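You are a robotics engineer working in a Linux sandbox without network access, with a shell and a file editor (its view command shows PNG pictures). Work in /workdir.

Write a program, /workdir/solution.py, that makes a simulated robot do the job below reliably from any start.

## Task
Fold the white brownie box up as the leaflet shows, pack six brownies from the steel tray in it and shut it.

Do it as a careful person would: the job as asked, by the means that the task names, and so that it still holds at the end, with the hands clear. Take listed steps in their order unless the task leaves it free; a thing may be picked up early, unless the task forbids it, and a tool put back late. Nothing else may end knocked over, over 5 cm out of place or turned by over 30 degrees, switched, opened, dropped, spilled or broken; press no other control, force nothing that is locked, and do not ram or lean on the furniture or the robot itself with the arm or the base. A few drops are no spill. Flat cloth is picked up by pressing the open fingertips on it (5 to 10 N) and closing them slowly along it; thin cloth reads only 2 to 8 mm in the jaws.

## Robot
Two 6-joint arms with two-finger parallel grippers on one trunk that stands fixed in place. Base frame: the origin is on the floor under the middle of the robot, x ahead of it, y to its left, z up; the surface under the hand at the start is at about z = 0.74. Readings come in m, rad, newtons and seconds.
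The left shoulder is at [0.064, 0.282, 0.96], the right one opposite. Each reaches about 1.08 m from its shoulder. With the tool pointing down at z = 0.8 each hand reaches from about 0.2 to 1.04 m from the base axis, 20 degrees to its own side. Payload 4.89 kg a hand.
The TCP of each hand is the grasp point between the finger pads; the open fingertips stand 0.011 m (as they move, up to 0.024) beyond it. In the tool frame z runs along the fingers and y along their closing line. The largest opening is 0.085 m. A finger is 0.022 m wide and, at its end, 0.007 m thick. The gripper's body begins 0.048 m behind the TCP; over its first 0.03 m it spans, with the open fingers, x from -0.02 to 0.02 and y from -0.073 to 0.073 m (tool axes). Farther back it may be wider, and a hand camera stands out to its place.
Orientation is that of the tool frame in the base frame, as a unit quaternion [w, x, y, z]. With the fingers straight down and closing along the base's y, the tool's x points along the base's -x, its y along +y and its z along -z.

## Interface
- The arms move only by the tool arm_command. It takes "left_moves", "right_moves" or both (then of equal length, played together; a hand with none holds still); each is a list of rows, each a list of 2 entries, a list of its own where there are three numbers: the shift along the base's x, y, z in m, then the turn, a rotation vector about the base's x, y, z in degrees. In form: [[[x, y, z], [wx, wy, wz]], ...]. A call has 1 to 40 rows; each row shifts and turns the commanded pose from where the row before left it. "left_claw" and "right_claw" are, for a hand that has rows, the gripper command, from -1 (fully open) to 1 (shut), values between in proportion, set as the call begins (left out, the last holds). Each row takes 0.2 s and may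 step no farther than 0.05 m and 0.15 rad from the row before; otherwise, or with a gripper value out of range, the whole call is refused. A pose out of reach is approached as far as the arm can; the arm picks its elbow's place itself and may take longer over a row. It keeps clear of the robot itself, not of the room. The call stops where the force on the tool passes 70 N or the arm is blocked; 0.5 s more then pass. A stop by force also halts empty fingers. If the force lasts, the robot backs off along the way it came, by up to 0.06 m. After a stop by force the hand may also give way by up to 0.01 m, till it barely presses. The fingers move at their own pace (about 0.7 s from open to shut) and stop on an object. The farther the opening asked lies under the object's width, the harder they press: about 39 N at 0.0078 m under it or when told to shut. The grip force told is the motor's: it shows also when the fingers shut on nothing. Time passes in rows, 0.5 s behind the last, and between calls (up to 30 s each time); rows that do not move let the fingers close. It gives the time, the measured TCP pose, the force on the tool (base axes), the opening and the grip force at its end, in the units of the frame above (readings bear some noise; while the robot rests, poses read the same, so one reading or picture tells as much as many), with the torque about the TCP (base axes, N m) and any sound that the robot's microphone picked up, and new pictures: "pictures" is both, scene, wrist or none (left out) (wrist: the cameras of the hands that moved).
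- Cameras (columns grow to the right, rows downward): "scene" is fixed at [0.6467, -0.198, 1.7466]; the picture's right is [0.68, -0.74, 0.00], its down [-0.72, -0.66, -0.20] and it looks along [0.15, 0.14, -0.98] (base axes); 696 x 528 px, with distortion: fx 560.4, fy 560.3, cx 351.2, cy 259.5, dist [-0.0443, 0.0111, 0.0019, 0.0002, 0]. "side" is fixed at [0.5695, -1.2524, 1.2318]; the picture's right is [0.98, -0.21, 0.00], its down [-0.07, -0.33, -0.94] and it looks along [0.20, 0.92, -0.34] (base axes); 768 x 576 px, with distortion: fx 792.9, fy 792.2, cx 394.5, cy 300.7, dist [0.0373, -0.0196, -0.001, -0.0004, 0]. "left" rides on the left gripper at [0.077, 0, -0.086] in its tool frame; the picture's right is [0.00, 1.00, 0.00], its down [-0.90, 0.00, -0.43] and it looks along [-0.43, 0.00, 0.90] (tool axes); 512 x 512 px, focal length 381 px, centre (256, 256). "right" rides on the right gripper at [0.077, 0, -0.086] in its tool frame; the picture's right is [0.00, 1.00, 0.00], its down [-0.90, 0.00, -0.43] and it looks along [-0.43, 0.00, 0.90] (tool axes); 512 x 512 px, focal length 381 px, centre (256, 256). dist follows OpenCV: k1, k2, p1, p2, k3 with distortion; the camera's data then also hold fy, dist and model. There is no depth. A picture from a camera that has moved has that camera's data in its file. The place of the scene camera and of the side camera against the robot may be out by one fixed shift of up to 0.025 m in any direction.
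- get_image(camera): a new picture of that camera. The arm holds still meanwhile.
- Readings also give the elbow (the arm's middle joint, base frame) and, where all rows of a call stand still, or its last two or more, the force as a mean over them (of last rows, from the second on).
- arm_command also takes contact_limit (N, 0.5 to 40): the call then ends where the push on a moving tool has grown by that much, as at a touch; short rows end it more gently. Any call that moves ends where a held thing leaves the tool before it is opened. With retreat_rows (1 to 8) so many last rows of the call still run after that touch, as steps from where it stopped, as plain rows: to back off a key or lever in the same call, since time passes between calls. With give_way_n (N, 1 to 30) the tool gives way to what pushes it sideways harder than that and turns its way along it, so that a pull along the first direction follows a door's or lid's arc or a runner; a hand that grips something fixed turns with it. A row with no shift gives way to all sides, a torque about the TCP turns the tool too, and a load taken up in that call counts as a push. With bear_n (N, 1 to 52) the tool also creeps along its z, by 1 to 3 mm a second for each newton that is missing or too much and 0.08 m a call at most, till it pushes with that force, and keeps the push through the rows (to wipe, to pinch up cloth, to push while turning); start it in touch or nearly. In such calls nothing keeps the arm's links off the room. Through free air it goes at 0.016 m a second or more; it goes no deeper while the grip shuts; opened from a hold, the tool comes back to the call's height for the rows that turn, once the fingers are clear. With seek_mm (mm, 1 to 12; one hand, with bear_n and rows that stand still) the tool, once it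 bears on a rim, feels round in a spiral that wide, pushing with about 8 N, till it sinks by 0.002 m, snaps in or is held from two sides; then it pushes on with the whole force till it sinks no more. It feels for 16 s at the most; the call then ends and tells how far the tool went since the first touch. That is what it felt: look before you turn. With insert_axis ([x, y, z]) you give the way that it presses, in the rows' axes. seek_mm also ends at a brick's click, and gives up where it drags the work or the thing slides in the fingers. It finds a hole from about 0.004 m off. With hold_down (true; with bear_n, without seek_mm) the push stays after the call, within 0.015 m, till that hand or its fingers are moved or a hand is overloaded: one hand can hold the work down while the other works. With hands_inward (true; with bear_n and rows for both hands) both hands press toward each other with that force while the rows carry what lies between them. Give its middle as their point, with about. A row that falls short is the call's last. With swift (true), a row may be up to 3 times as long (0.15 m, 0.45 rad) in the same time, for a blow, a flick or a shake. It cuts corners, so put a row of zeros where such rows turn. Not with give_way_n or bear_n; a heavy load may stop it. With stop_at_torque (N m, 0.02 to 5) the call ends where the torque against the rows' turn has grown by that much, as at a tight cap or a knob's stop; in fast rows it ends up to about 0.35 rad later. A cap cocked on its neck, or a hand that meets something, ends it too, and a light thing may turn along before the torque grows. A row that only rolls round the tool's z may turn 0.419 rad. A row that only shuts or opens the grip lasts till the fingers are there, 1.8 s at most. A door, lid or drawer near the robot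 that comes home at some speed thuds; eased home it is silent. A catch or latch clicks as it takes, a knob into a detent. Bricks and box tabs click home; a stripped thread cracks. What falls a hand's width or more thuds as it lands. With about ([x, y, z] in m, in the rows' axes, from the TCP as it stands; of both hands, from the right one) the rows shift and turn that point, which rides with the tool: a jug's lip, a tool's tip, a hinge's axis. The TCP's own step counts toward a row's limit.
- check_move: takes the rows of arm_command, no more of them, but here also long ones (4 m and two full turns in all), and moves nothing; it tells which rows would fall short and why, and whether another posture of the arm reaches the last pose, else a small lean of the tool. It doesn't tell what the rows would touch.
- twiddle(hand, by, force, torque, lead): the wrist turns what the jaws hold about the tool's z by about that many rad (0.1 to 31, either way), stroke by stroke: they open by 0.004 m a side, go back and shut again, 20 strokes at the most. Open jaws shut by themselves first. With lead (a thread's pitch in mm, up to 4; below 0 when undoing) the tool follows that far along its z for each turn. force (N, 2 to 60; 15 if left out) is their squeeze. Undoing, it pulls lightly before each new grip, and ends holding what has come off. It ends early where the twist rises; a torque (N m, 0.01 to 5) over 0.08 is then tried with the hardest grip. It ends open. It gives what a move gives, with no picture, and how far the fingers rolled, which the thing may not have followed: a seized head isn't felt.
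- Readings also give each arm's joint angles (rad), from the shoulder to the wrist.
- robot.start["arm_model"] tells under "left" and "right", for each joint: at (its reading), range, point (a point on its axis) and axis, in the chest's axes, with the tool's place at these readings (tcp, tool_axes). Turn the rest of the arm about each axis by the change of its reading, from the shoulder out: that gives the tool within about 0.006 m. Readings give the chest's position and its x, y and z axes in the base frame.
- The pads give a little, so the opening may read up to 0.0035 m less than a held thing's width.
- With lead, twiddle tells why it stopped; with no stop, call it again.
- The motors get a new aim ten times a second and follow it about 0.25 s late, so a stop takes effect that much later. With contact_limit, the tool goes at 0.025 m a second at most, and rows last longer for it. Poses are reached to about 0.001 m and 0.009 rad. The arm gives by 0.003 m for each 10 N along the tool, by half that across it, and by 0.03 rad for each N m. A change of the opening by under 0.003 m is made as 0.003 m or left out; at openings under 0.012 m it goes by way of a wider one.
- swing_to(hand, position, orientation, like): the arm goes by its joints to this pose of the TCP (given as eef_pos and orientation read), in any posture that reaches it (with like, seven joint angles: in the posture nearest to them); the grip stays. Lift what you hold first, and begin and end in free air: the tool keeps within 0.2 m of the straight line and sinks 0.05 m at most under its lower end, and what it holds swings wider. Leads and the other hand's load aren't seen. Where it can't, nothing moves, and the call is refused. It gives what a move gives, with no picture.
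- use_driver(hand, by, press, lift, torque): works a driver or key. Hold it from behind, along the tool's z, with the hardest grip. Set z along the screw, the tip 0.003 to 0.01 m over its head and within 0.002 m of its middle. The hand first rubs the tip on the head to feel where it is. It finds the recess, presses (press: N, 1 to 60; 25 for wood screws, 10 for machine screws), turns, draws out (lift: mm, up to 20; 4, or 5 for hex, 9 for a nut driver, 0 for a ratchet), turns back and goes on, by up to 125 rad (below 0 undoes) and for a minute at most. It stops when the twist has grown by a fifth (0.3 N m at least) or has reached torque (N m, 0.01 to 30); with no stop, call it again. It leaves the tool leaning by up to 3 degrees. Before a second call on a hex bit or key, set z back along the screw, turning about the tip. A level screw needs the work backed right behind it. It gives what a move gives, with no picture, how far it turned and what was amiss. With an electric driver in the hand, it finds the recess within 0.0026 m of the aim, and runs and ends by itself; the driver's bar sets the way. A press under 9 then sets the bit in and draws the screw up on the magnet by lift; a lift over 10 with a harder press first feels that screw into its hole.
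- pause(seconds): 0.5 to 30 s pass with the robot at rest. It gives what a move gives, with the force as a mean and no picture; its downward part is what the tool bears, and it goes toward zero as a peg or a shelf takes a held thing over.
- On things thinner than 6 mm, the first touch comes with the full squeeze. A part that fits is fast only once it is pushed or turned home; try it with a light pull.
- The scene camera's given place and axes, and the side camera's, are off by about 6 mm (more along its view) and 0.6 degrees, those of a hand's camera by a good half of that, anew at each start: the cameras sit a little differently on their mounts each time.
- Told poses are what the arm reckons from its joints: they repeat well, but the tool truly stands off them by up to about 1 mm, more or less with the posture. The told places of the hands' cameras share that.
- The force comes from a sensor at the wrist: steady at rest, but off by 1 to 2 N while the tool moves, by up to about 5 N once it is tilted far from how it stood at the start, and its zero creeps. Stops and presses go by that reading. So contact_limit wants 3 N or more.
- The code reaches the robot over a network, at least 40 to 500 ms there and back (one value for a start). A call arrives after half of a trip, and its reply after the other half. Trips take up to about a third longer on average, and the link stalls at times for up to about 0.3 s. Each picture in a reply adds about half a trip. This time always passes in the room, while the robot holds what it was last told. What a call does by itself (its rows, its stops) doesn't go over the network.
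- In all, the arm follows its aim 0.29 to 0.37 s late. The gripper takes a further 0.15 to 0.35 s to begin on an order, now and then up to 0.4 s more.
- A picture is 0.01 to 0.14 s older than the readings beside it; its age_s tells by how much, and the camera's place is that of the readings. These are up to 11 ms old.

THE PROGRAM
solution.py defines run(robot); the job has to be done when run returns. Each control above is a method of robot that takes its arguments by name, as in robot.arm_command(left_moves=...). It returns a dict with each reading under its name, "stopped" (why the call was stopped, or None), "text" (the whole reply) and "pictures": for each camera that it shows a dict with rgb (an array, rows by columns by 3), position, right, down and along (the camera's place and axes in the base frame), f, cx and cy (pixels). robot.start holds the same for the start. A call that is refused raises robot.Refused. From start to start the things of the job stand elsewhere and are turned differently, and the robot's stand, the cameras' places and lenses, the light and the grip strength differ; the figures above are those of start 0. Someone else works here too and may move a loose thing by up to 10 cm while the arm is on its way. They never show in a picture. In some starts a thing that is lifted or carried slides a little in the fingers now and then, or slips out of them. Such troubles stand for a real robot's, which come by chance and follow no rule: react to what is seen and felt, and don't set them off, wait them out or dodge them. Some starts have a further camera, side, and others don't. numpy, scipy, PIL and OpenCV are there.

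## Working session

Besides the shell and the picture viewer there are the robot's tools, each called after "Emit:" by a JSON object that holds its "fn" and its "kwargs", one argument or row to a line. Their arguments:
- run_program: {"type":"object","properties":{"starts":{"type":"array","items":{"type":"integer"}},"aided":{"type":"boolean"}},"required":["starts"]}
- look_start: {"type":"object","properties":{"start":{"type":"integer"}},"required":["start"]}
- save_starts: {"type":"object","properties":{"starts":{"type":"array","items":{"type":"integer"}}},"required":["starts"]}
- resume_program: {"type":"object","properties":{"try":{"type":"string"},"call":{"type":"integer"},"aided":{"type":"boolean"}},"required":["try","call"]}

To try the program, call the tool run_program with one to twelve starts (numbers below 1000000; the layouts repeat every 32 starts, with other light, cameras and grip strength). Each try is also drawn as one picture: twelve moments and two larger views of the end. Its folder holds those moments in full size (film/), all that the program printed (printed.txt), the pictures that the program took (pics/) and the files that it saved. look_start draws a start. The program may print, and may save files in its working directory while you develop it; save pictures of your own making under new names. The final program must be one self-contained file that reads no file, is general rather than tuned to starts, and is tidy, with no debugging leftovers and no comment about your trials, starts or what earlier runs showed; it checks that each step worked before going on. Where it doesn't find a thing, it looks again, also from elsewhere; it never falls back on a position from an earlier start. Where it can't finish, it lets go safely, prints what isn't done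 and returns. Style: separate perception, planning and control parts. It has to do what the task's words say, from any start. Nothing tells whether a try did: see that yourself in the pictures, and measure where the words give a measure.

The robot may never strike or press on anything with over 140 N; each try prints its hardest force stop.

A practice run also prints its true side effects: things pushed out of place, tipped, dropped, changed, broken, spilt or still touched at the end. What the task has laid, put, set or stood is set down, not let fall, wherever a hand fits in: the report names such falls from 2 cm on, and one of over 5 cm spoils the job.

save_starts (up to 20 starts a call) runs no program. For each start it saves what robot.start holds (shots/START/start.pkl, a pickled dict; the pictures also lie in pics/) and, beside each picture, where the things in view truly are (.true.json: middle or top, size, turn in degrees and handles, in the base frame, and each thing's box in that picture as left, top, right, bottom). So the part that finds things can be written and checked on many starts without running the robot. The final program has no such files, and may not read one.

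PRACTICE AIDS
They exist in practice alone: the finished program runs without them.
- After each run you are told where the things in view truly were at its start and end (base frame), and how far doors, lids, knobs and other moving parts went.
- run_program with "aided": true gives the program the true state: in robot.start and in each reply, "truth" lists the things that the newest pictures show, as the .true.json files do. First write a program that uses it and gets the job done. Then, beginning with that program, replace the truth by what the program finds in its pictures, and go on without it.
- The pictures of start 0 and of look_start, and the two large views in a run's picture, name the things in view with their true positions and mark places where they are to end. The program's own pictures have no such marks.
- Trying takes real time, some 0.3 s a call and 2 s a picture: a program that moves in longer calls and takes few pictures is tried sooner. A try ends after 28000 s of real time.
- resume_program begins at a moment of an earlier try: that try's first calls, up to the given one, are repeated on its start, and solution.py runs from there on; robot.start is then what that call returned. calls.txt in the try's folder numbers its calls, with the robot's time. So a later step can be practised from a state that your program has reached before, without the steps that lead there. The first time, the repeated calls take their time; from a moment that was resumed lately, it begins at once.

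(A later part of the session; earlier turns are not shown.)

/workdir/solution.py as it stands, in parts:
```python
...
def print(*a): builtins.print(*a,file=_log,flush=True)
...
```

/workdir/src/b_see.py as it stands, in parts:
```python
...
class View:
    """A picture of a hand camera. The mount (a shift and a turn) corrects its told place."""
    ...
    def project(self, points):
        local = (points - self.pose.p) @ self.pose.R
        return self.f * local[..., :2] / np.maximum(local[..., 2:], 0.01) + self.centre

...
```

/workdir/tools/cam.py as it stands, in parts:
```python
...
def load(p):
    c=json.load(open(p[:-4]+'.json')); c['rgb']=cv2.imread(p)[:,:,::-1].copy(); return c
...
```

```bash
cd /workdir; cat src/b_see.py; cat src/lib0.py; cat tools/p.sh; cat tools/t_find.py; nproc; free -g
```

```text
# ======================================================================================
# Perception
# ======================================================================================

class View:
    """A picture of a hand camera. The mount (a shift and a turn) corrects its told place."""

    def __init__(self, picture, hand, opening, mount):
        self.hand, self.rgb, self.f = hand, np.asarray(picture["rgb"]), picture["f"]
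        self.centre = vec(picture["cx"], picture["cy"]) - 0.5
        self.told = Pose(picture["position"],
                         np.column_stack([picture[k] for k in ("right", "down", "along")]))
        self.set_mount(mount)
        smooth = cv2.GaussianBlur(self.rgb.astype(np.float32), (0, 0), 0.6)
        self.log = np.log(smooth + 12)
        # Card, wood and the brown cut edges differ most in blue.
        self.blue = np.ascontiguousarray(self.log[..., 2])
        self.clear = self.outside_fingers(opening)

    def set_mount(self, mount):
        self.pose = self.told @ Pose(mount[:3], turn(mount[3:], 1))

    def outside_fingers(self, opening):
        """A mask that is 0 where the hand's own fingers fill the picture."""
        camera = Pose((0.077, 0, -0.086), [[0, -0.903, -0.43], [1, 0, 0], [0, -0.43, 0.903]])
        mask = np.ones(self.rgb.shape[:2], np.float32)
        tip, inner = tip_length(opening), opening / 2 - 0.004
        parts = (((tip + 0.005, inner, inner + 0.021), (tip - 0.04, inner, inner + 0.021)),
                 ((tip - 0.036, inner, inner + 0.04), (-0.075, 0, 0.075)))
        for s in (-1, 1):
            for part in parts:
                corners = [(x, s * y, z) for z, *ys in part for y in ys for x in (-0.02, 0.018)]
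                local = camera.inverse() @ corners
                pixels = self.f * local[:, :2] / local[:, 2:] + self.centre
                cv2.fillConvexPoly(mask, cv2.convexHull(pixels.astype(np.int32)), 0)
        return mask

    def project(self, points):
        local = (points - self.pose.p) @ self.pose.R
        return self.f * local[..., :2] / np.maximum(local[..., 2:], 0.01) + self.centre

    def on_level(self, pixels, z):
        """Where the rays through these pixels meet the level z."""
        flat = (np.asarray(pixels, float) - self.centre) / self.f
        rays = np.concatenate([flat, np.ones_like(flat[..., :1])], -1) @ self.pose.R.T
        return self.pose.p + rays * (z - self.pose.p[2]) / rays[..., 2:]

    def sample(self, image, pixels):
        """The image's values at these pixels; nan outside the picture or on the fingers."""
        if not pixels.size:
            return np.zeros(pixels.shape[:-1])
        grid = pixels.reshape(-1, pixels.shape[-2], 2).astype(np.float32)
        values = cv2.remap(image, grid, None, cv2.INTER_LINEAR)
        values[cv2.remap(self.clear, grid, None, cv2.INTER_LINEAR) < 0.99] = np.nan
        return values.reshape(pixels.shape[:-1])


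def inside_outline(points, outline):
    a, b = outline, np.roll(outline, -1, 0)
    x, y = points[:, :1], points[:, 1:2]
    spans = (a[:, 1] > y) != (b[:, 1] > y)
    crossing = a[:, 0] + (y - a[:, 1]) * (b[:, 0] - a[:, 0]) / (b[:, 1] - a[:, 1] + 1e-12)
    return (spans & (x < crossing)).sum(1) % 2 == 1


def rim_of(panel, spacing=0.005):
    """Points round a flat panel, the outward direction at each, and whether the edge is cut."""
    points, outward, cut = [], [], []
    for a, b, is_cut in zip(panel.outline, np.roll(panel.outline, -1, 0), panel.cut):
        count = int(np.linalg.norm(b - a) / spacing)
        normal = np.cross(unit(vec(*(b - a), 0)), Z)
        if inside_outline(((a + b) / 2 + 0.0005 * normal[:2])[None], panel.outline)[0]:
            normal = -normal
        points += [vec(*(a + (b - a) * (k + 0.5) / count), CARD / 2) for k in range(count)]
        outward += [normal] * count
        cut += [is_cut] * count
    return np.array(points), np.array(outward), np.array(cut)


RIMS = {name: rim_of(panel) for name, panel in PANELS.items()}


def first_card(eye, targets, poses):
    """How far from the eye the line to each target first meets a panel (inf where it doesn't)."""
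    nearest = np.full(len(targets), np.inf)
    rays = unit(targets - eye)
    for name, panel in PANELS.items():
        origin, along = poses[name].inverse() @ eye, rays @ poses[name].R
        distance = (CARD / 2 - origin[2]) / (along[:, 2] + 1e-12)
        hit = inside_outline(origin + along * distance[:, None], panel.outline) & (distance > 0)
        nearest[hit] = np.minimum(nearest, distance)[hit]
    return nearest


def visible_edges(folds, eye, names=PANELS):
    """Where white faces end, as seen from the eye: points, and directions across the edge."""
    poses = panel_poses(folds)
    parts = []
    for name in names:
        (points, outward, cut), pose = RIMS[name], poses[name]
        points, outward, normal = pose @ points, outward @ pose.R.T, pose.R[:, 2]
        rays = unit(points - eye)
        facing = rays @ normal
        across = unit(np.cross(rays, np.cross(outward, normal)))
        across *= np.sign((across * outward).sum(1, keepdims=True))
        points = points - np.outer(np.sign(facing), normal) * CARD / 2
        dark = cut & ((rays * outward).sum(1) < -0.3)
        wide = np.abs(facing) > 0.12
        parts.append((points[wide], across[wide], dark[wide]))
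    points, across, dark = (np.concatenate(column) for column in zip(*parts))
    in_sight = first_card(eye, points, poses) > np.linalg.norm(points - eye, axis=1) - 0.004
    against_room = np.isinf(first_card(eye, points + 0.004 * across, poses))
    keep = in_sight & (dark | against_room)
    return points[keep], across[keep]


def edge_contrast(view, points, across, reach=1.5):
    """How much darker the picture gets across each edge point, from -1 to 1 (nan: unseen)."""
    pixels = view.project(points)
    normals = unit(view.project(points + 0.001 * across) - pixels)
    drop = (view.sample(view.blue, pixels - reach * normals)
            - view.sample(view.blue, pixels + reach * normals))
    return np.clip(drop / 0.25, -1, 1)


def box_match(view, box, folds):
    """The share of the box's expected edges that the picture shows."""
    points, across = visible_edges(folds, box.inverse() @ view.pose.p)
    contrast = edge_contrast(view, box @ points, across @ box.R.T, 2.0)
    seen = contrast[np.isfinite(contrast)]
    return np.sum(seen > 0.4) / max(len(seen), 50)


def search_box(view, box, folds, span, yaw_span, step):
    """The placement within the spans round a guess that fits the picture best."""
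    points, across = visible_edges(folds, box.inverse() @ view.pose.p)
    pick = np.linspace(0, len(points) - 1, 110).astype(int)
    pairs = np.stack([points[pick] - step * across[pick], points[pick] + step * across[pick]])
    blur = 0.4 * step * view.f / np.linalg.norm(view.pose.p - box.p)
    image = cv2.GaussianBlur(view.blue, (0, 0), blur)
    ticks = np.arange(-span, span + 1e-6, step)
    shifts = np.array([(x, y, 0) for x in ticks for y in ticks if np.hypot(x, y) <= span + 1e-6])
    best = (-np.inf, box)
    for yaw in np.linspace(-yaw_span, yaw_span, 2 * int(yaw_span / (330 * step)) + 3):
        turned = Pose.flat(*box.p, box.yaw + yaw)
        inner, outer = (view.sample(image, view.project(side + shifts[:, None]))
                        for side in turned @ pairs)
        score = np.nansum(np.clip(inner - outer, -0.3, 0.3), 1)
        if score.max() > best[0]:
            best = (score.max(), turned.shifted(shifts[score.argmax()]))
    return best[1]


def locate_edges(view, image, points, across, reach, least=0.04):
    """Matches edge points with the steepest fall in the image nearby: points, pixels, normals."""
    pixels = view.project(points)
    normals = unit(view.project(points + 0.001 * across) - pixels)
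    offsets = np.arange(-reach - 1, reach + 1.01, 0.25)
    profile = view.sample(image, pixels[:, None] + offsets[:, None] * normals[:, None])
    whole = np.isfinite(profile).all(1)
    fall = np.nan_to_num(profile[:, :-4] - profile[:, 4:])
    offsets = offsets[2:-2]
    peak = (fall * (1 - 0.3 * (offsets / reach) ** 2)).argmax(1)
    height = fall[np.arange(len(peak)), peak]
    weight = np.maximum(fall - height[:, None] / 2, 0) * (abs(offsets - offsets[peak, None]) < 1.6)
    found = (weight @ offsets) / (weight.sum(1) + 1e-9)
    keep = whole & (height > least) & (abs(found) < reach)
    return points[keep], (pixels + found[:, None] * normals)[keep], normals[keep]


def fit_box(views, box, folds, mounts=None, reaches=(6, 3, 2)):
    """Refines the box's place on its edges. Given mounts (by hand) are refined too, in place."""
    hands = sorted({view.hand for view in views}) if mounts else []
    usual = np.tile([0.003] * 3 + [0.3] * 3, len(hands))
    state = np.concatenate([box.p[:2], [box.yaw]] + [mounts[hand] for hand in hands])
    table = box.p[2]

    def apply(values):
        for k, hand in enumerate(hands):
            mounts[hand] = values[3 + 6 * k:9 + 6 * k].copy()
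        for view in views if hands else ():
            view.set_mount(mounts[view.hand])
        return Pose.flat(values[0], values[1], table, values[2])

    def misfit(values, matches):
        placed = apply(values)
        errors = [((view.project(placed @ points) - pixels) * normals).sum(1)
                  for view, points, pixels, normals in matches]
        return np.concatenate(errors + [0.6 * values[3:] / usual])

    for reach in reaches:
        matches = []
        for view in views:
            points, across = visible_edges(folds, box.inverse() @ view.pose.p)
            image = np.exp(view.blue - np.percentile(view.blue[::4, ::4], 90))
            points, pixels, normals = locate_edges(view, image, box @ points, across @ box.R.T, reach)
            matches.append((view, box.inverse() @ points, pixels, normals))
        if sum(len(match[1]) for match in matches) < 20:
            break
        state = least_squares(misfit, state, args=(matches,), loss="cauchy", f_scale=reach / 3,
                              x_scale=np.r_[0.003, 0.003, 1, usual], max_nfev=15).x
        box = apply(state)
    return box


def measure_fold(views, box, folds, name, low, high):
    """The angle of one crease that fits the pictures best, and the share of edges that agree."""
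    def agreement(angle):
        values = []
        for view in views:
            points, across = visible_edges({**folds, name: angle}, box.inverse() @ view.pose.p,
                                           carried_by(name))
            values.append(edge_contrast(view, box @ points, across @ box.R.T))
        values = np.concatenate(values)
        return np.nansum(values) / (np.isfinite(values).sum() + 6)

    coarse = max(np.arange(low, high + 0.1, 2.5), key=agreement)
    score, angle = max((agreement(a), a) for a in coarse + np.arange(-1.6, 1.7, 0.8))
    return angle, score


def find_table_edge(view, box):
    """The x of the table's near edge, where the wood's colour ends; None if it isn't seen."""
    xs = np.arange(0.45, view.pose.p[0], 0.001)
    ys = box.p[1] + np.arange(-0.35, 0.2, 0.004)
    grid = np.stack(np.broadcast_arrays(xs[:, None], ys, box.p[2]), -1)
    warmth = view.sample(view.log[..., 0] - view.log[..., 2], view.project(grid))
    for shift in (-0.008, 0.008):
        local = box.inverse() @ (grid.reshape(-1, 3) + shift * U)
        for panel in PANELS.values():
            warmth[inside_outline(local, panel.outline).reshape(warmth.shape)] = np.nan
    rise = warmth[4:] - warmth[:-4]
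    score = np.nansum(np.minimum(rise, 0.6), 1) / np.maximum(np.isfinite(rise).sum(1), 25)
    return xs[score.argmax() + 2] if score.max() > 0.12 else None


import numpy as np, cv2, json, pickle, os, time
from scipy.spatial.transform import Rotation as Rot
np.set_printoptions(precision=4, suppress=True, linewidth=200)
DOWN = np.array([[-1.,0,0],[0,1,0],[0,0,-1]])
def rot(axis, deg):
    a = {'x':[1,0,0],'y':[0,1,0],'z':[0,0,1]}[axis] if isinstance(axis,str) else axis
    return Rot.from_rotvec(np.radians(deg)*np.array(a,float)/np.linalg.norm(a)).as_matrix()
def qmat(q): return Rot.from_quat([q[1],q[2],q[3],q[0]]).as_matrix()
class Ctl:
    def __init__(s, robot):
        s.robot=robot; s.last=robot.start
        s.cmd={h:s.meas(h) for h in ('left','right')}
    def meas(s,h): return np.array(s.last[h+'_eef_pos']), qmat(s.last[h+'_orientation'])
    def go(s,h,p,R=None,claw=None,step=0.04,astep=0.14,**kw):
        p0,R0=s.cmd[h]; R=R0 if R is None else R; p=np.array(p,float)
        rv=Rot.from_matrix(R@R0.T).as_rotvec()
        n=max(1,int(np.ceil(max(np.linalg.norm(p-p0)/step,np.linalg.norm(rv)/astep))))
        rows=[[list((p-p0)/n),list(np.degrees(rv)/n)]]*n
        while rows:
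            a={h+'_moves':rows[:40]}; rows=rows[40:]
            if claw is not None: a[h+'_claw']=claw
            s.last=s.robot.arm_command(**a,**kw)
            if s.last['stopped']: print('STOP',s.last['stopped']); assert 'passed its limit' not in s.last['stopped']; s.cmd[h]=s.meas(h); return s.last
        s.cmd[h]=(p,R)
        return s.last
    def path(s,h,poses,claw=None,step=0.04,astep=0.14,**kw):
        p0,R0=s.cmd[h]; rows=[]
        for p,R in poses:
            p=np.array(p,float); rv=Rot.from_matrix(R@R0.T).as_rotvec()
            n=max(1,int(np.ceil(max(np.linalg.norm(p-p0)/step,np.linalg.norm(rv)/astep))))
            rows+=[[list((p-p0)/n),list(np.degrees(rv)/n)]]*n; p0,R0=p,R
        while rows:
            a={h+'_moves':rows[:40]}; rows=rows[40:]
            if claw is not None: a[h+'_claw']=claw
            s.last=s.robot.arm_command(**a,**kw)
            if s.last['stopped']: print('STOP',s.last['stopped']); assert 'passed its limit' not in s.last['stopped']; s.cmd[h]=s.meas(h); return s.last
        s.cmd[h]=(p0,R0)
        return s.last
    def rep(s,tag='',hands=('left','right')):
        r=s.last
        extra=[l for l in r['text'].split('\n') if not l.startswith(('t:','left_','right_','chest')) and 'joints allow' not in l]
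        print(tag,'t=%.1f'%r['t'],*['%s %s F%s w%.4f'%(h[0],r[h+'_eef_pos'],r[h+'_wrist_force'],r[h+'_grip_width']) for h in hands],tru(r) if 'truth' in r else '',extra or '')
def tru(r):
    o=[]
    for x in r['truth']:
        if x['name']=='white brownie box': o.append('BOX %s %s %s|'%(x['centre'],x['yaw'],x['tilt']))
    for x in sorted(r['truth'],key=lambda x:x['name']):
        if 'now' in x and abs(x['now'])>0.6: o.append('%s=%.0f'%(''.join(w[0] for w in x['name'].split()[3:]),x['now']))
    return ' '.join(o)
def at(P,R,q): return np.array(P,float)-R@np.array(q,float),R
_log=open('log.txt','w'); _t0=time.time()
import builtins
def print(*a): builtins.print(*a,file=_log,flush=True)
def still(c,h,n=3,**kw):
    c.last=c.robot.arm_command(**{h+'_moves':[[[0,0,0],[0,0,0]]]*n},**kw); c.cmd[h]=c.meas(h); return c.last
def ang(c,n): return [x['now'] for x in c.last['truth'] if x['name']=='white brownie box '+n][0]
#!/bin/bash
d=$(ls -d /workdir/runs/*/ | tail -1); echo $d; sed -e 's/\["stopped in row.*/STOPPED/' $d/log.txt | grep -v '^STOP' | cut -c1-${1:-260}
import sys,pickle,json,time
exec(open('/workdir/src/a_model.py').read()+open('/workdir/src/b_see.py').read())
def draw(view,box,folds,k=2):
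    im=cv2.resize((view.rgb*(0.6+0.4*view.clear[...,None])+(1-view.clear[...,None])*[0,0,60]).astype(np.uint8)[:,:,::-1],None,fx=k,fy=k,interpolation=cv2.INTER_CUBIC)
    P,A=visible_edges(folds,box.inverse()@view.pose.p)
    c=edge_contrast(view,box@P,A@box.R.T,2)
    for p,x in zip(view.project(box@P),c): cv2.circle(im,tuple(np.round((p+.5)*k-.5).astype(int).tolist()),1,(0,200,0) if x>0.4 else (0,0,255),-1)
    return im
if __name__=='__main__':
  for s in range(32):
    st=pickle.load(open(f'/workdir/shots/{s}/start.pkl','rb'))
    b=json.load(open(f'/workdir/shots/{s}/pics/000_scene.true.json'))['things'][0]
    t=time.time()
    v=View(st['pictures']['right'],'right',0.085,np.zeros(6))
    box=search_box(v,Pose.flat(0.8,-0.15,0.74,0),{},0.24,60,0.012)
    t1=time.time()
    box=search_box(v,box,{},0.016,4,0.004)
    box=fit_box([v],box,{})
    print(s,np.round(1000*(box.p-b['centre'])[:2],1),round(wrap(box.yaw-b['yaw']-180),1),'%.2f'%box_match(v,box,{}),'%.1f %.1f'%(t1-t,time.time()-t1),end=' | ')
    if s==4: cv2.imwrite('/workdir/view/a.png',draw(v,box,{}))
  a=Arm(st,'left'); print(a.__dict__, a.spare(Pose([0.9,0.3,0.76],np.diag([-1,1,-1]))))
  a=Arm(st,'right'); print(a.__dict__, a.spare(Pose([0.9744,-0.0638,1.0081],turn(V,-25)@np.diag([-1,1,-1]))))
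2
               total        used        free      shared  buff/cache   available
Mem:               3           0           3           0           0           3
Swap:              0           0           0
```

View /workdir/start0/pics/000_scene.png

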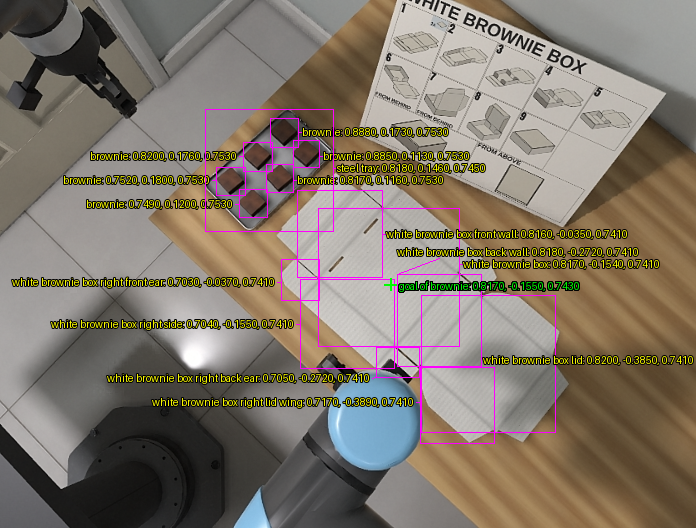

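```bash
cd /workdir; ls view; sed -n '/^def ang/,$p' solution.py; ls runs/011_start0 runs/010_start0; cat runs/011_start0/log.txt | cut -c1-250 | tail -40; python3 -c "
import json
print(json.dumps(json.load(open('shots/0/pics/000_scene.true.json')))[:3500])"
```

```text
a.png
b.png
scenes0.png
scenes1.png
def ang(c,n): return [x['now'] for x in c.last['truth'] if x['name']=='white brownie box '+n][0]
def run(robot):
    c=Ctl(robot)
    H=np.array([0.703-0.0865,-0.2,0.7415])
    q=[-0.011,0,0.024]
    def arc(a,r,tilt,off=0.0015):
        a=np.radians(a)
        return at(H+[-r*np.cos(a)-off*np.sin(a),0,r*np.sin(a)-off*np.cos(a)],rot('y',-tilt)@DOWN,q)
    cur=90
    def to(a,tag):
        nonlocal cur
        n=int(abs(a-cur)/10)+1
        c.path('right',[arc(x,0.045,0) for x in np.linspace(cur,a,n+1)[1:]]+[arc(a,0.045,0)]*3); cur=a; c.rep(tag+str(a),['right'])
    to(50,'back')
    to(130,'fold')
    for k in range(2): c.last=robot.pause(seconds=6); c.rep('hold',['right'])
    to(50,'back')
    c.last=robot.pause(seconds=4); c.rep('wait',['right'])
    # back ear
    E=np.array([0.6135,-0.245,0.7415+0.018])
    def ear(a,r=0.04):
        a=np.radians(a); d=np.array([np.sin(a),-np.cos(a),0]); n=np.array([np.cos(a),np.sin(a),0])
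        return at(E+r*d-n*(0.0015+0.011*abs(n[0])+0.007*abs(n[1])),DOWN,[0,0,0.024])
    c.path('right',[ear(-25)])
    cur=-25
    for a in (90,20,140,50,175,70):
        n=int(abs(a-cur)/15)+1
        c.path('right',[ear(x) for x in np.linspace(cur,a,n+1)[1:]]+[ear(a)]*3); cur=a; c.rep('ear'+str(a),['right'])
    robot.get_image(camera='side')
    c.go('right',c.cmd['right'][0]+[0,0,0.1])
    R=rot('z',80)@DOWN
    c.go('right',[0.64,-0.93,1.09],R)
    for cl in (1,0,-1):
        c.path('right',[c.cmd['right']]*2,claw=cl); robot.get_image(camera='side')
    c.go('right',[0.64,-0.93,1.09],rot('z',-12)@DOWN,claw=1); robot.get_image(camera='side'); c.rep('end')
    print(time.time()-_t0)
runs/010_start0:
calls.txt
film
film.png
log.txt
pics
printed.txt
solution.py

runs/011_start0:
calls.txt
film
film.png
log.txt
pics
printed.txt
solution.py
back50 t=67.5 r [0.5751, -0.1996, 0.7994] F[0.0, 0.3, 0.2] w0.0000 BOX [0.703, -0.155, 0.741] -179.0 0| rbe=-6 rfe=-6 rs=77 
fold130 t=70.7 r [0.6329, -0.1996, 0.8016] F[-2.7, 0.0, 0.9] w0.0000 BOX [0.703, -0.155, 0.741] -179.0 0| rbe=-6 rfe=-6 rs=128 
hold t=77.3 r [0.633, -0.1996, 0.8016] F[-2.7, -0.2, 0.9] w0.0000 BOX [0.703, -0.155, 0.741] -179.0 0| rbe=-6 rfe=-6 rs=128 
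hold t=84.0 r [0.633, -0.1997, 0.8016] F[-2.5, -0.3, 0.8] w0.0000 BOX [0.703, -0.155, 0.741] -179.0 0| rbe=-6 rfe=-6 rs=128 
back50 t=87.2 r [0.5751, -0.1994, 0.7995] F[-0.3, 0.0, -0.1] w0.0000 BOX [0.703, -0.155, 0.741] -179.0 0| rbe=-6 rfe=-6 rs=77 
wait t=91.8 r [0.5751, -0.1994, 0.7995] F[-0.4, 0.0, 0.0] w0.0000 BOX [0.703, -0.155, 0.741] -179.0 0| rbe=-6 rfe=-6 rs=77 
ear90 t=96.1 r [0.6533, -0.254, 0.7838] F[-0.9, -0.7, 0.1] w0.0000 BOX [0.703, -0.155, 0.741] -178.0 0| rbe=100 rs=92 
ear20 t=98.5 r [0.6143, -0.2874, 0.7839] F[-0.1, 0.0, 0.1] w0.0000 BOX [0.703, -0.155, 0.741] -178.0 0| rbe=51 
ear140 t=101.7 r [0.6504, -0.2234, 0.7833] F[0.4, -1.1, 0.1] w0.0000 BOX [0.703, -0.155, 0.741] -178.0 0| rbe=139 rs=76 
ear50 t=104.6 r [0.6354, -0.2814, 0.7835] F[-0.3, 0.1, -0.1] w0.0000 BOX [0.703, -0.155, 0.741] -178.0 0| rbe=73 
ear175 t=107.8 r [0.6301, -0.2062, 0.7839] F[0.4, 0.2, 0.2] w0.0000 BOX [0.703, -0.155, 0.741] -178.0 0| rbe=172 rs=70 
ear70 t=110.8 r [0.6468, -0.2699, 0.7838] F[-0.3, 0.2, -0.2] w0.0000 BOX [0.703, -0.155, 0.741] -178.0 0| rbe=91 rs=70 
end t=126.1 l [0.7344, -0.0882, 0.7673] F[0.4, 1.3, 24.2] w0.0000 r [0.6401, -0.9305, 1.0906] F[-0.2, 0.0, -0.1] w0.0000 BOX [0.703, -0.155, 0.741] -178.0 0| rbe=91 rfe=-6 rs=70 
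231.94419598579407
{"time_s": 0.0, "things": [{"name": "white brownie box", "centre": [0.817, -0.154, 0.741], "size": [0.173, 0.183, 0.003], "yaw": -179.0, "tilt": 0, "foot_top_z": [0.74, 0.743], "box": [318, 208, 459, 346]}, {"name": "brownie", "centre": [0.82, 0.176, 0.753], "size": [0.036, 0.036, 0.019], "yaw": -90.0, "tilt": 0, "foot_top_z": [0.744, 0.763], "box": [243, 142, 272, 171]}, {"name": "white brownie box inside", "top": [0.817, -0.155, 0.743], "size": [0.146, 0.146], "yaw": -179.0}, {"name": "brownie", "centre": [0.888, 0.173, 0.753], "size": [0.036, 0.036, 0.019], "yaw": -93.0, "tilt": 0, "foot_top_z": [0.744, 0.763], "box": [270, 118, 298, 147]}, {"name": "brownie", "centre": [0.752, 0.18, 0.753], "size": [0.036, 0.036, 0.019], "yaw": -96.0, "tilt": 0, "foot_top_z": [0.744, 0.763], "box": [216, 167, 245, 195]}, {"name": "brownie", "centre": [0.817, 0.116, 0.753], "size": [0.036, 0.036, 0.019], "yaw": -96.0, "tilt": 0, "foot_top_z": [0.744, 0.763], "box": [266, 164, 293, 192]}, {"name": "brownie", "centre": [0.749, 0.12, 0.753], "size": [0.036, 0.036, 0.019], "yaw": -93.0, "tilt": 0, "foot_top_z": [0.744, 0.763], "box": [239, 189, 267, 217]}, {"name": "brownie", "centre": [0.885, 0.113, 0.753], "size": [0.036, 0.036, 0.019], "yaw": -90.0, "tilt": 0, "foot_top_z": [0.744, 0.763], "box": [293, 140, 319, 167]}, {"name": "white brownie box right back ear", "centre": [0.705, -0.272, 0.741], "handles": [[0.71, -0.295, 0.741]], "moves": "turns", "axis": [-1.0, -0.01, 0.0], "pivot": [0.704, -0.243, 0.741], "now": 0.0, "shut_open": [90.0, 0.0], "box": [376, 347, 419, 377]}, {"name": "white brownie box right side", "centre": [0.704, -0.155, 0.741], "moves": "turns", "axis": [-0.01, 1.0, 0.0], "pivot": [0.731, -0.154, 0.741], "now": 0.0, "shut_open": [90.0, 0.0], "box":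 [300, 279, 394, 368]}, {"name": "white brownie box right lid wing", "centre": [0.717, -0.389, 0.741], "handles": [[0.701, -0.402, 0.741]], "moves": "turns", "axis": [-0.01, 1.0, 0.0], "pivot": [0.738, -0.386, 0.741], "now": 0.0, "shut_open": [90.0, 0.0], "box": [420, 367, 494, 443]}, {"name": "white brownie box back wall", "centre": [0.818, -0.272, 0.741], "moves": "turns", "axis": [-1.0, -0.01, 0.0], "pivot": [0.818, -0.245, 0.741], "now": -0.0, "shut_open": [90.0, 0.0], "box": [397, 274, 481, 366]}, {"name": "steel tray", "centre": [0.818, 0.146, 0.745], "size": [0.13, 0.22, 0.01], "yaw": -93.0, "tilt": 0, "foot_top_z": [0.74, 0.75], "box": [205, 109, 333, 231]}, {"name": "white brownie box right front ear", "centre": [0.703, -0.037, 0.741], "handles": [[0.707, -0.014, 0.741]], "moves": "turns", "axis": [1.0, 0.01, 0.0], "pivot": [0.703, -0.066, 0.741], "now": -0.0, "shut_open": [90.0, 0.0], "box": [281, 259, 319, 300]}, {"name": "white brownie box lid", "centre": [0.82, -0.385, 0.741], "moves": "turns", "axis": [-1.0, -0.01, 0.0], "pivot": [0.819, -0.298, 0.741], "now": 0.0, "shut_open": [90.0, 0.0], "box": [421, 295, 555, 432]}, {"name": "white brownie box front wall", "centre": [0.816, -0.035, 0.741], "moves": "turns", "axis": [1.0, 0.01, 0.0], "pivot": [0.816, -0.062, 0.741], "now": -0.0, "shut_open": [90.0, 0.0], "box": [297, 190, 382, 277]}]}
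```

View /workdir/start0/pics/000_side.png

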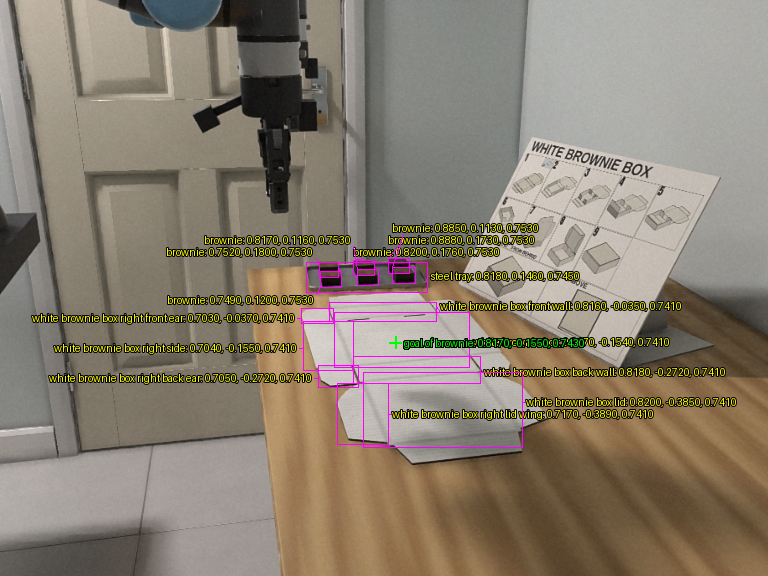

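```bash
cd /workdir; head -5 runs/011_start0/calls.txt | cut -c1-200; tail -4 runs/011_start0/calls.txt | cut -c1-200; wc -l runs/01*/calls.txt; ls runs/011_start0/pics runs/011_start0/film; cat runs/011_start0/printed.txt | head; sed -n '/^def run/,$p' runs/010_start0/solution.py; cat runs/010_start0/log.txt | cut -c1-420; cat tools/mont.py
```

```text
1 2.6 s arm_command
2 4.0 s arm_command
3 7.1 s arm_command
4 9.3 s arm_command
5 12.9 s arm_command
47 122.5 s arm_command
48 122.6 s get_image
49 126.1 s arm_command
50 126.2 s get_image
  27 runs/010_start0/calls.txt
  50 runs/011_start0/calls.txt
  77 total
runs/011_start0/film:
00_0s.png
01_13s.png
02_25s.png
03_32s.png
04_43s.png
05_56s.png
06_67s.png
07_84s.png
08_98s.png
09_105s.png
10_117s.png
11_126s.png

runs/011_start0/pics:
037_side.json
037_side.png
058_side.json
058_side.png
063_side.json
063_side.png
065_side.json
065_side.png
067_side.json
067_side.png
070_side.json
070_side.png
def run(robot):
    c=Ctl(robot)
    c.path('right',[([0.817,-0.22,0.85],DOWN),([0.817,-0.22,0.757],DOWN)],claw=-1)
    still(c,'right',3,bear_n=8); c.rep('press')
    c.last=robot.arm_command(right_moves=[[[-0.0125,0,0],[0,0,0]]]*11,bear_n=8); c.cmd['right']=c.meas('right'); c.rep('drag')
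    c.path('right',[([0.68,-0.22,0.8],DOWN),([0.5,-0.22,0.8],DOWN)]); c.rep('off')
    RL=rot('z',-60)@rot('y',-35)@DOWN
    c.path('left',[at([0.74,-0.10,0.85],RL,[0,0,.024]),at([0.74,-0.10,0.751],RL,[0,0,.024])],claw=1)
    still(c,'left',4,bear_n=25,hold_down=True,insert_axis=[0,0,-1]); c.rep('L press')
    piv=[x for x in c.last['truth'] if x['name'].endswith('box')][0]['centre']
    H=np.array([piv[0]-0.0865,-0.2,0.7415])
    q=[-0.011,0,0.024]
    def arc(a,r,tilt,off=0.0015):
        a=np.radians(a)
        return at(H+[-r*np.cos(a)-off*np.sin(a),0,r*np.sin(a)-off*np.cos(a)],rot('y',-tilt)@DOWN,q)
    p,R=arc(-15,0.045,35)
    c.path('right',[(p+[-0.03,0,0.03],R),(p+[-0.03,0,0],R),(p,R)],claw=1,step=0.02); c.rep('under',['right'])
    def tl(a): return np.interp(a,[0,60,90],[35,10,0])
    cur=-15
    def to(a,tag):
        nonlocal cur
        n=int(abs(a-cur)/7.5)+1
        c.path('right',[arc(x,0.045,tl(x)) for x in np.linspace(cur,a,n+1)[1:]]+[arc(a,0.045,tl(a))]*4); cur=a; c.rep(tag+str(a),['right'])
    for a in (5,10,20,30): to(a,'fold')
    to(0,'back')
    robot.get_image(camera='side')
    for a in (60,90,120,150):
        to(a,'fold'); to(a-10,'back'); to(a-55,'back')
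    robot.get_image(camera='side')
    c.last=robot.pause(seconds=5); c.rep('wait')
    print(time.time()-_t0)
press t=4.0 l [0.7016, 0.3056, 1.0144] F[-0.3, 0.3, 0.4] w0.0853 r [0.8173, -0.2199, 0.7535] F[-4.1, -0.6, 11.8] w0.0857 BOX [0.817, -0.153, 0.741] -179.0 0| 
drag t=7.1 l [0.7019, 0.3055, 1.0142] F[0.0, -0.3, 0.2] w0.0853 r [0.6825, -0.2198, 0.7532] F[3.4, -0.2, 6.2] w0.0860 BOX [0.7, -0.153, 0.741] 180.0 0| 
off t=9.3 l [0.7019, 0.3054, 1.0142] F[0.1, -0.2, 0.4] w0.0853 r [0.497, -0.2203, 0.7961] F[-0.1, -0.3, -0.2] w0.0853 BOX [0.699, -0.153, 0.742] 180.0 0| 
L press t=14.6 l [0.7329, -0.088, 0.7677] F[-6.4, 3.2, 23.4] w0.0000 r [0.4967, -0.22, 0.7963] F[-0.1, 0.1, -0.3] w0.0853 BOX [0.699, -0.153, 0.741] 180.0 0| 
under t=17.2 r [0.5434, -0.2004, 0.7389] F[-3.1, 0.2, 0.9] w0.0000 BOX [0.699, -0.154, 0.741] 180.0 0| 
fold5 t=19.4 r [0.5418, -0.2004, 0.7541] F[-5.6, -0.4, -1.5] w0.0000 BOX [0.7, -0.154, 0.741] 180.0 0| rs=6 
fold10 t=21.2 r [0.5426, -0.2002, 0.7584] F[-5.0, -1.0, -2.5] w0.0000 BOX [0.7, -0.154, 0.741] -180.0 0| rs=9 
fold20 t=23.3 r [0.5452, -0.2005, 0.767] F[-5.2, -1.3, -3.2] w0.0000 BOX [0.7, -0.154, 0.742] -180.0 0| rs=16 
fold30 t=25.3 r [0.5493, -0.2011, 0.776] F[-6.6, -2.5, -2.6] w0.0000 BOX [0.701, -0.154, 0.741] -179.0 0| rs=25 
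back0 t=27.9 r [0.5414, -0.2004, 0.7502] F[-3.1, -0.1, 1.3] w0.0000 BOX [0.701, -0.154, 0.741] -179.0 0| rs=10 
fold60 t=31.6 r [0.568, -0.2007, 0.7982] F[-7.8, -2.2, 1.8] w0.0000 BOX [0.702, -0.155, 0.741] -179.0 0| rs=50 
back50 t=33.6 r [0.5615, -0.2004, 0.7919] F[-3.3, -1.6, -0.7] w0.0000 BOX [0.702, -0.155, 0.741] -179.0 0| rs=42 
back5 t=36.7 r [0.5425, -0.2003, 0.7545] F[-2.8, 0.2, 1.0] w0.0000 BOX [0.702, -0.155, 0.741] -179.0 0| rs=24 
fold90 t=40.7 r [0.5947, -0.1996, 0.8085] F[-4.1, 1.4, 1.3] w0.0000 BOX [0.703, -0.155, 0.741] -179.0 0| rs=79 
back80 t=42.8 r [0.587, -0.2, 0.8056] F[-2.4, -0.1, 0.5] w0.0000 BOX [0.703, -0.155, 0.741] -179.0 0| rs=71 
back35 t=45.8 r [0.5531, -0.2, 0.7815] F[-1.5, 0.0, 0.4] w0.0000 BOX [0.703, -0.155, 0.741] -179.0 0| rs=40 
fold120 t=49.8 r [0.6184, -0.2, 0.803] F[-3.6, 1.1, 3.4] w0.0000 BOX [0.703, -0.155, 0.741] -179.0 0| rs=110 
back110 t=51.8 r [0.6117, -0.2003, 0.8048] F[-2.6, -0.5, -1.0] w0.0000 BOX [0.703, -0.155, 0.741] -179.0 0| rs=100 
back65 t=55.8 r [0.5754, -0.1999, 0.8001] F[-1.4, 0.0, 0.7] w0.0000 BOX [0.703, -0.155, 0.741] -179.0 0| rs=59 
fold150 t=59.8 r [0.6366, -0.1998, 0.7889] F[-7.6, 0.5, 9.6] w0.0000 BOX [0.703, -0.155, 0.741] -179.0 0| rbe=-20 rfe=-20 rs=144 
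back140 t=61.8 r [0.6333, -0.2, 0.7922] F[-1.1, 0.5, 3.7] w0.0000 BOX [0.703, -0.155, 0.741] -179.0 0| rbe=-8 rfe=-8 rs=137 
back95 t=64.8 r [0.6013, -0.2004, 0.8062] F[0.1, 0.0, -0.2] w0.0000 BOX [0.703, -0.155, 0.741] -179.0 0| rbe=-6 rfe=-6 rs=86 
wait t=70.7 l [0.7347, -0.0881, 0.7673] F[0.4, 0.9, 24.9] w0.0000 r [0.6013, -0.2004, 0.8062] F[0.0, 0.0, -0.1] w0.0000 BOX [0.703, -0.155, 0.741] -179.0 0| rbe=-6 rfe=-6 rs=86 
132.66597032546997
import sys,cv2,numpy as np,glob,os
# usage: mont.py out cols size[r] files...
out,cols,size=sys.argv[1],int(sys.argv[2]),sys.argv[3]
r=size.endswith('r'); size=int(size.rstrip('r'))
ims=[]
for f in sys.argv[4:]:
    im=cv2.imread(f)
    if r: im=im[::-1,::-1]
    k=size/im.shape[1]; im=cv2.resize(im,None,fx=k,fy=k,interpolation=cv2.INTER_CUBIC if k>1 else cv2.INTER_AREA)
    cv2.putText(im,os.path.basename(f)[:-4],(4,16),0,0.55,(0,0,255),2); ims.append(im)
H=max(i.shape[0] for i in ims); W=max(i.shape[1] for i in ims)
ims=[cv2.copyMakeBorder(i,0,H-i.shape[0],0,W-i.shape[1],0) for i in ims]
while len(ims)%cols: ims.append(np.zeros_like(ims[0]))
cv2.imwrite(f'/workdir/view/{out}.png',np.vstack([np.hstack(ims[i:i+cols]) for i in range(0,len(ims),cols)]))
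```

```bash
cd /workdir; python3 - <<'E'
import json,pickle,numpy as np
for s in range(32):
    T=json.load(open(f'shots/{s}/pics/000_scene.true.json'))['things']
    st=pickle.load(open(f'shots/{s}/start.pkl','rb'))
    b=[t for t in T if t['name']=='white brownie box'][0]
    tr=[t for t in T if t['name']=='steel tray']
    br=np.array([t['centre'] for t in T if t['name']=='brownie'])
    oth=set(t['name'] for t in T if not t['name'].startswith(('white','brownie','steel')))
    print(s,b['centre'][:2],(b['yaw']+360)%360-180,[(t['centre'][:2],t['yaw']) for t in tr],len(br),[t['size'] for t in T if t['name']=='brownie'][0],'side' in st['pictures'],np.round(st['left_eef_pos'],2),np.round(st['right_eef_pos'],2),oth or '')
E
```

```text
0 [0.817, -0.154] 1.0 [([0.818, 0.146], -93.0)] 6 [0.036, 0.036, 0.019] True [0.7  0.31 1.01] [ 0.63 -0.25  1.  ] 
1 [0.841, -0.052] -24.0 [([0.823, 0.242], -83.0)] 6 [0.036, 0.036, 0.019] True [0.62 0.44 1.01] [ 0.64 -0.2   1.07] 
2 [0.807, -0.14] 7.0 [] 6 [0.036, 0.036, 0.019] True [0.53 0.31 1.05] [ 0.7  -0.28  1.02] 
3 [0.819, -0.061] -8.0 [] 6 [0.036, 0.036, 0.019] True [0.64 0.38 1.02] [ 0.6  -0.23  0.98] 
4 [0.801, -0.195] 22.0 [] 6 [0.036, 0.036, 0.019] True [0.5  0.25 1.08] [ 0.52 -0.2   1.08] 
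5 [0.764, -0.193] -7.0 [([0.747, 0.156], -94.0)] 6 [0.036, 0.036, 0.019] True [0.71 0.3  1.01] [ 0.51 -0.23  1.04] 
6 [0.776, -0.094] 15.0 [([0.773, 0.248], -81.0)] 6 [0.036, 0.036, 0.019] True [0.59 0.47 1.04] [ 0.56 -0.07  1.04] 
7 [0.775, -0.081] 19.0 [([0.8, 0.209], -86.0)] 6 [0.036, 0.036, 0.019] True [0.6  0.37 1.02] [ 0.55 -0.13  1.02] 
8 [0.774, -0.285] 24.0 [] 6 [0.036, 0.036, 0.019] True [0.54 0.14 1.04] [ 0.73 -0.34  1.01] 
9 [0.776, -0.175] 9.0 [([0.809, 0.116], -73.0)] 6 [0.036, 0.036, 0.019] True [0.66 0.26 0.99] [ 0.58 -0.19  1.04] 
10 [0.742, -0.234] 11.0 [] 6 [0.036, 0.036, 0.019] True [0.5  0.25 1.08] [ 0.66 -0.34  0.98] 
11 [0.831, -0.16] -17.0 [([0.788, 0.141], -85.0)] 6 [0.036, 0.036, 0.019] True [0.66 0.33 1.03] [ 0.67 -0.17  1.02] 
12 [0.778, -0.157] -11.0 [] 6 [0.036, 0.036, 0.019] True [0.52 0.21 1.07] [ 0.52 -0.21  1.07] 
13 [0.793, -0.082] -28.0 [([0.853, 0.246], -93.0)] 6 [0.036, 0.036, 0.019] True [0.64 0.49 0.99] [ 0.54 -0.16  1.07] 
14 [0.782, -0.096] -7.0 [] 6 [0.036, 0.036, 0.019] True [0.54 0.33 1.06] [ 0.64 -0.2   1.03] 
15 [0.792, -0.201] 15.0 [([0.819, 0.091], -92.0)] 6 [0.036, 0.036, 0.019] True [0.71 0.22 0.99] [ 0.68 -0.35  1.06] 
16 [0.772, -0.211] -9.0 [] 6 [0.036, 0.036, 0.019] True [0.62 0.33 1.08] [ 0.68 -0.2   1.02] 
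17 [0.84, -0.144] 3.0 [([0.806, 0.15], -91.0)] 6 [0.036, 0.036, 0.019] True [0.61 0.37 1.01] [ 0.53 -0.18  1.02] 
18 [0.809, -0.024] -5.0 [] 6 [0.036, 0.036, 0.019] True [0.52 0.4  1.  ] [ 0.56 -0.05  0.99] 
19 [0.846, -0.151] -34.0 [([0.778, 0.155], -87.0)] 6 [0.036, 0.036, 0.019] True [0.57 0.29 0.98] [ 0.57 -0.26  1.01] 
20 [0.83, -0.157] 16.0 [([0.785, 0.213], 88.0)] 6 [0.036, 0.036, 0.019] True [0.6  0.33 1.05] [ 0.64 -0.2   1.06] 
21 [0.806, -0.299] -9.0 [([0.807, 0.055], 82.0)] 6 [0.036, 0.036, 0.019] True [0.55 0.12 1.07] [ 0.51 -0.23  1.04] 
22 [0.808, -0.134] -25.0 [] 6 [0.036, 0.036, 0.019] True [0.56 0.24 1.01] [ 0.61 -0.15  0.98] 
23 [0.795, -0.19] -10.0 [] 6 [0.036, 0.036, 0.019] True [0.59 0.25 1.03] [ 0.66 -0.28  1.  ] 
24 [0.832, -0.191] 9.0 [] 6 [0.036, 0.036, 0.019] True [0.5  0.25 1.05] [ 0.6  -0.24  1.06] 
25 [0.772, -0.239] -35.0 [] 6 [0.036, 0.036, 0.019] True [0.51 0.23 0.99] [ 0.56 -0.31  0.99] 
26 [0.759, -0.096] -35.0 [([0.73, 0.229], -92.0)] 6 [0.036, 0.036, 0.019] True [0.54 0.41 1.08] [ 0.56 -0.08  1.07] 
27 [0.768, -0.176] -6.0 [] 6 [0.036, 0.036, 0.019] True [0.53 0.27 1.06] [ 0.66 -0.25  1.08] 
28 [0.786, -0.027] -10.0 [([0.754, 0.261], 85.0)] 6 [0.036, 0.036, 0.019] True [0.51 0.38 1.04] [ 0.54 -0.15  1.03] 
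29 [0.819, -0.196] 4.0 [([0.808, 0.1], -85.0)] 6 [0.036, 0.036, 0.019] True [0.59 0.23 0.98] [ 0.57 -0.26  0.99] 
30 [0.775, -0.167] -10.0 [] 6 [0.036, 0.036, 0.019] True [0.58 0.21 1.08] [ 0.54 -0.16  1.07] 
31 [0.767, -0.194] -4.0 [] 6 [0.036, 0.036, 0.019] True [0.66 0.3  0.99] [ 0.61 -0.31  0.98] 
```

```bash
cd /workdir; cat > /tmp/t.py <<'E'
import sys,pickle,json
exec(open('/workdir/src/a_model.py').read()+open('/workdir/src/b_see.py').read())
ims=[]
for s in range(32):
    st=pickle.load(open(f'shots/{s}/start.pkl','rb'))
    T=json.load(open(f'shots/{s}/pics/000_scene.true.json'))['things']
    br=np.array([t['centre'] for t in T if t['name']=='brownie'])
    v=View(st['pictures']['left'],'left',0.085,np.zeros(6))
    c=v.project(br.mean(0)).astype(int)
    im=cv2.copyMakeBorder(v.rgb,200,200,200,200,0)
    c=np.clip(c,-50,560)
    ims.append(cv2.resize(im[c[1]+60:c[1]+340,c[0]+60:c[0]+340,::-1],(190,190),interpolation=cv2.INTER_AREA))
cv2.imwrite('view/a.png',np.vstack([np.hstack(ims[i:i+8]) for i in range(0,32,8)]))
E
python3 /tmp/t.py
```

```text
(no output)
```

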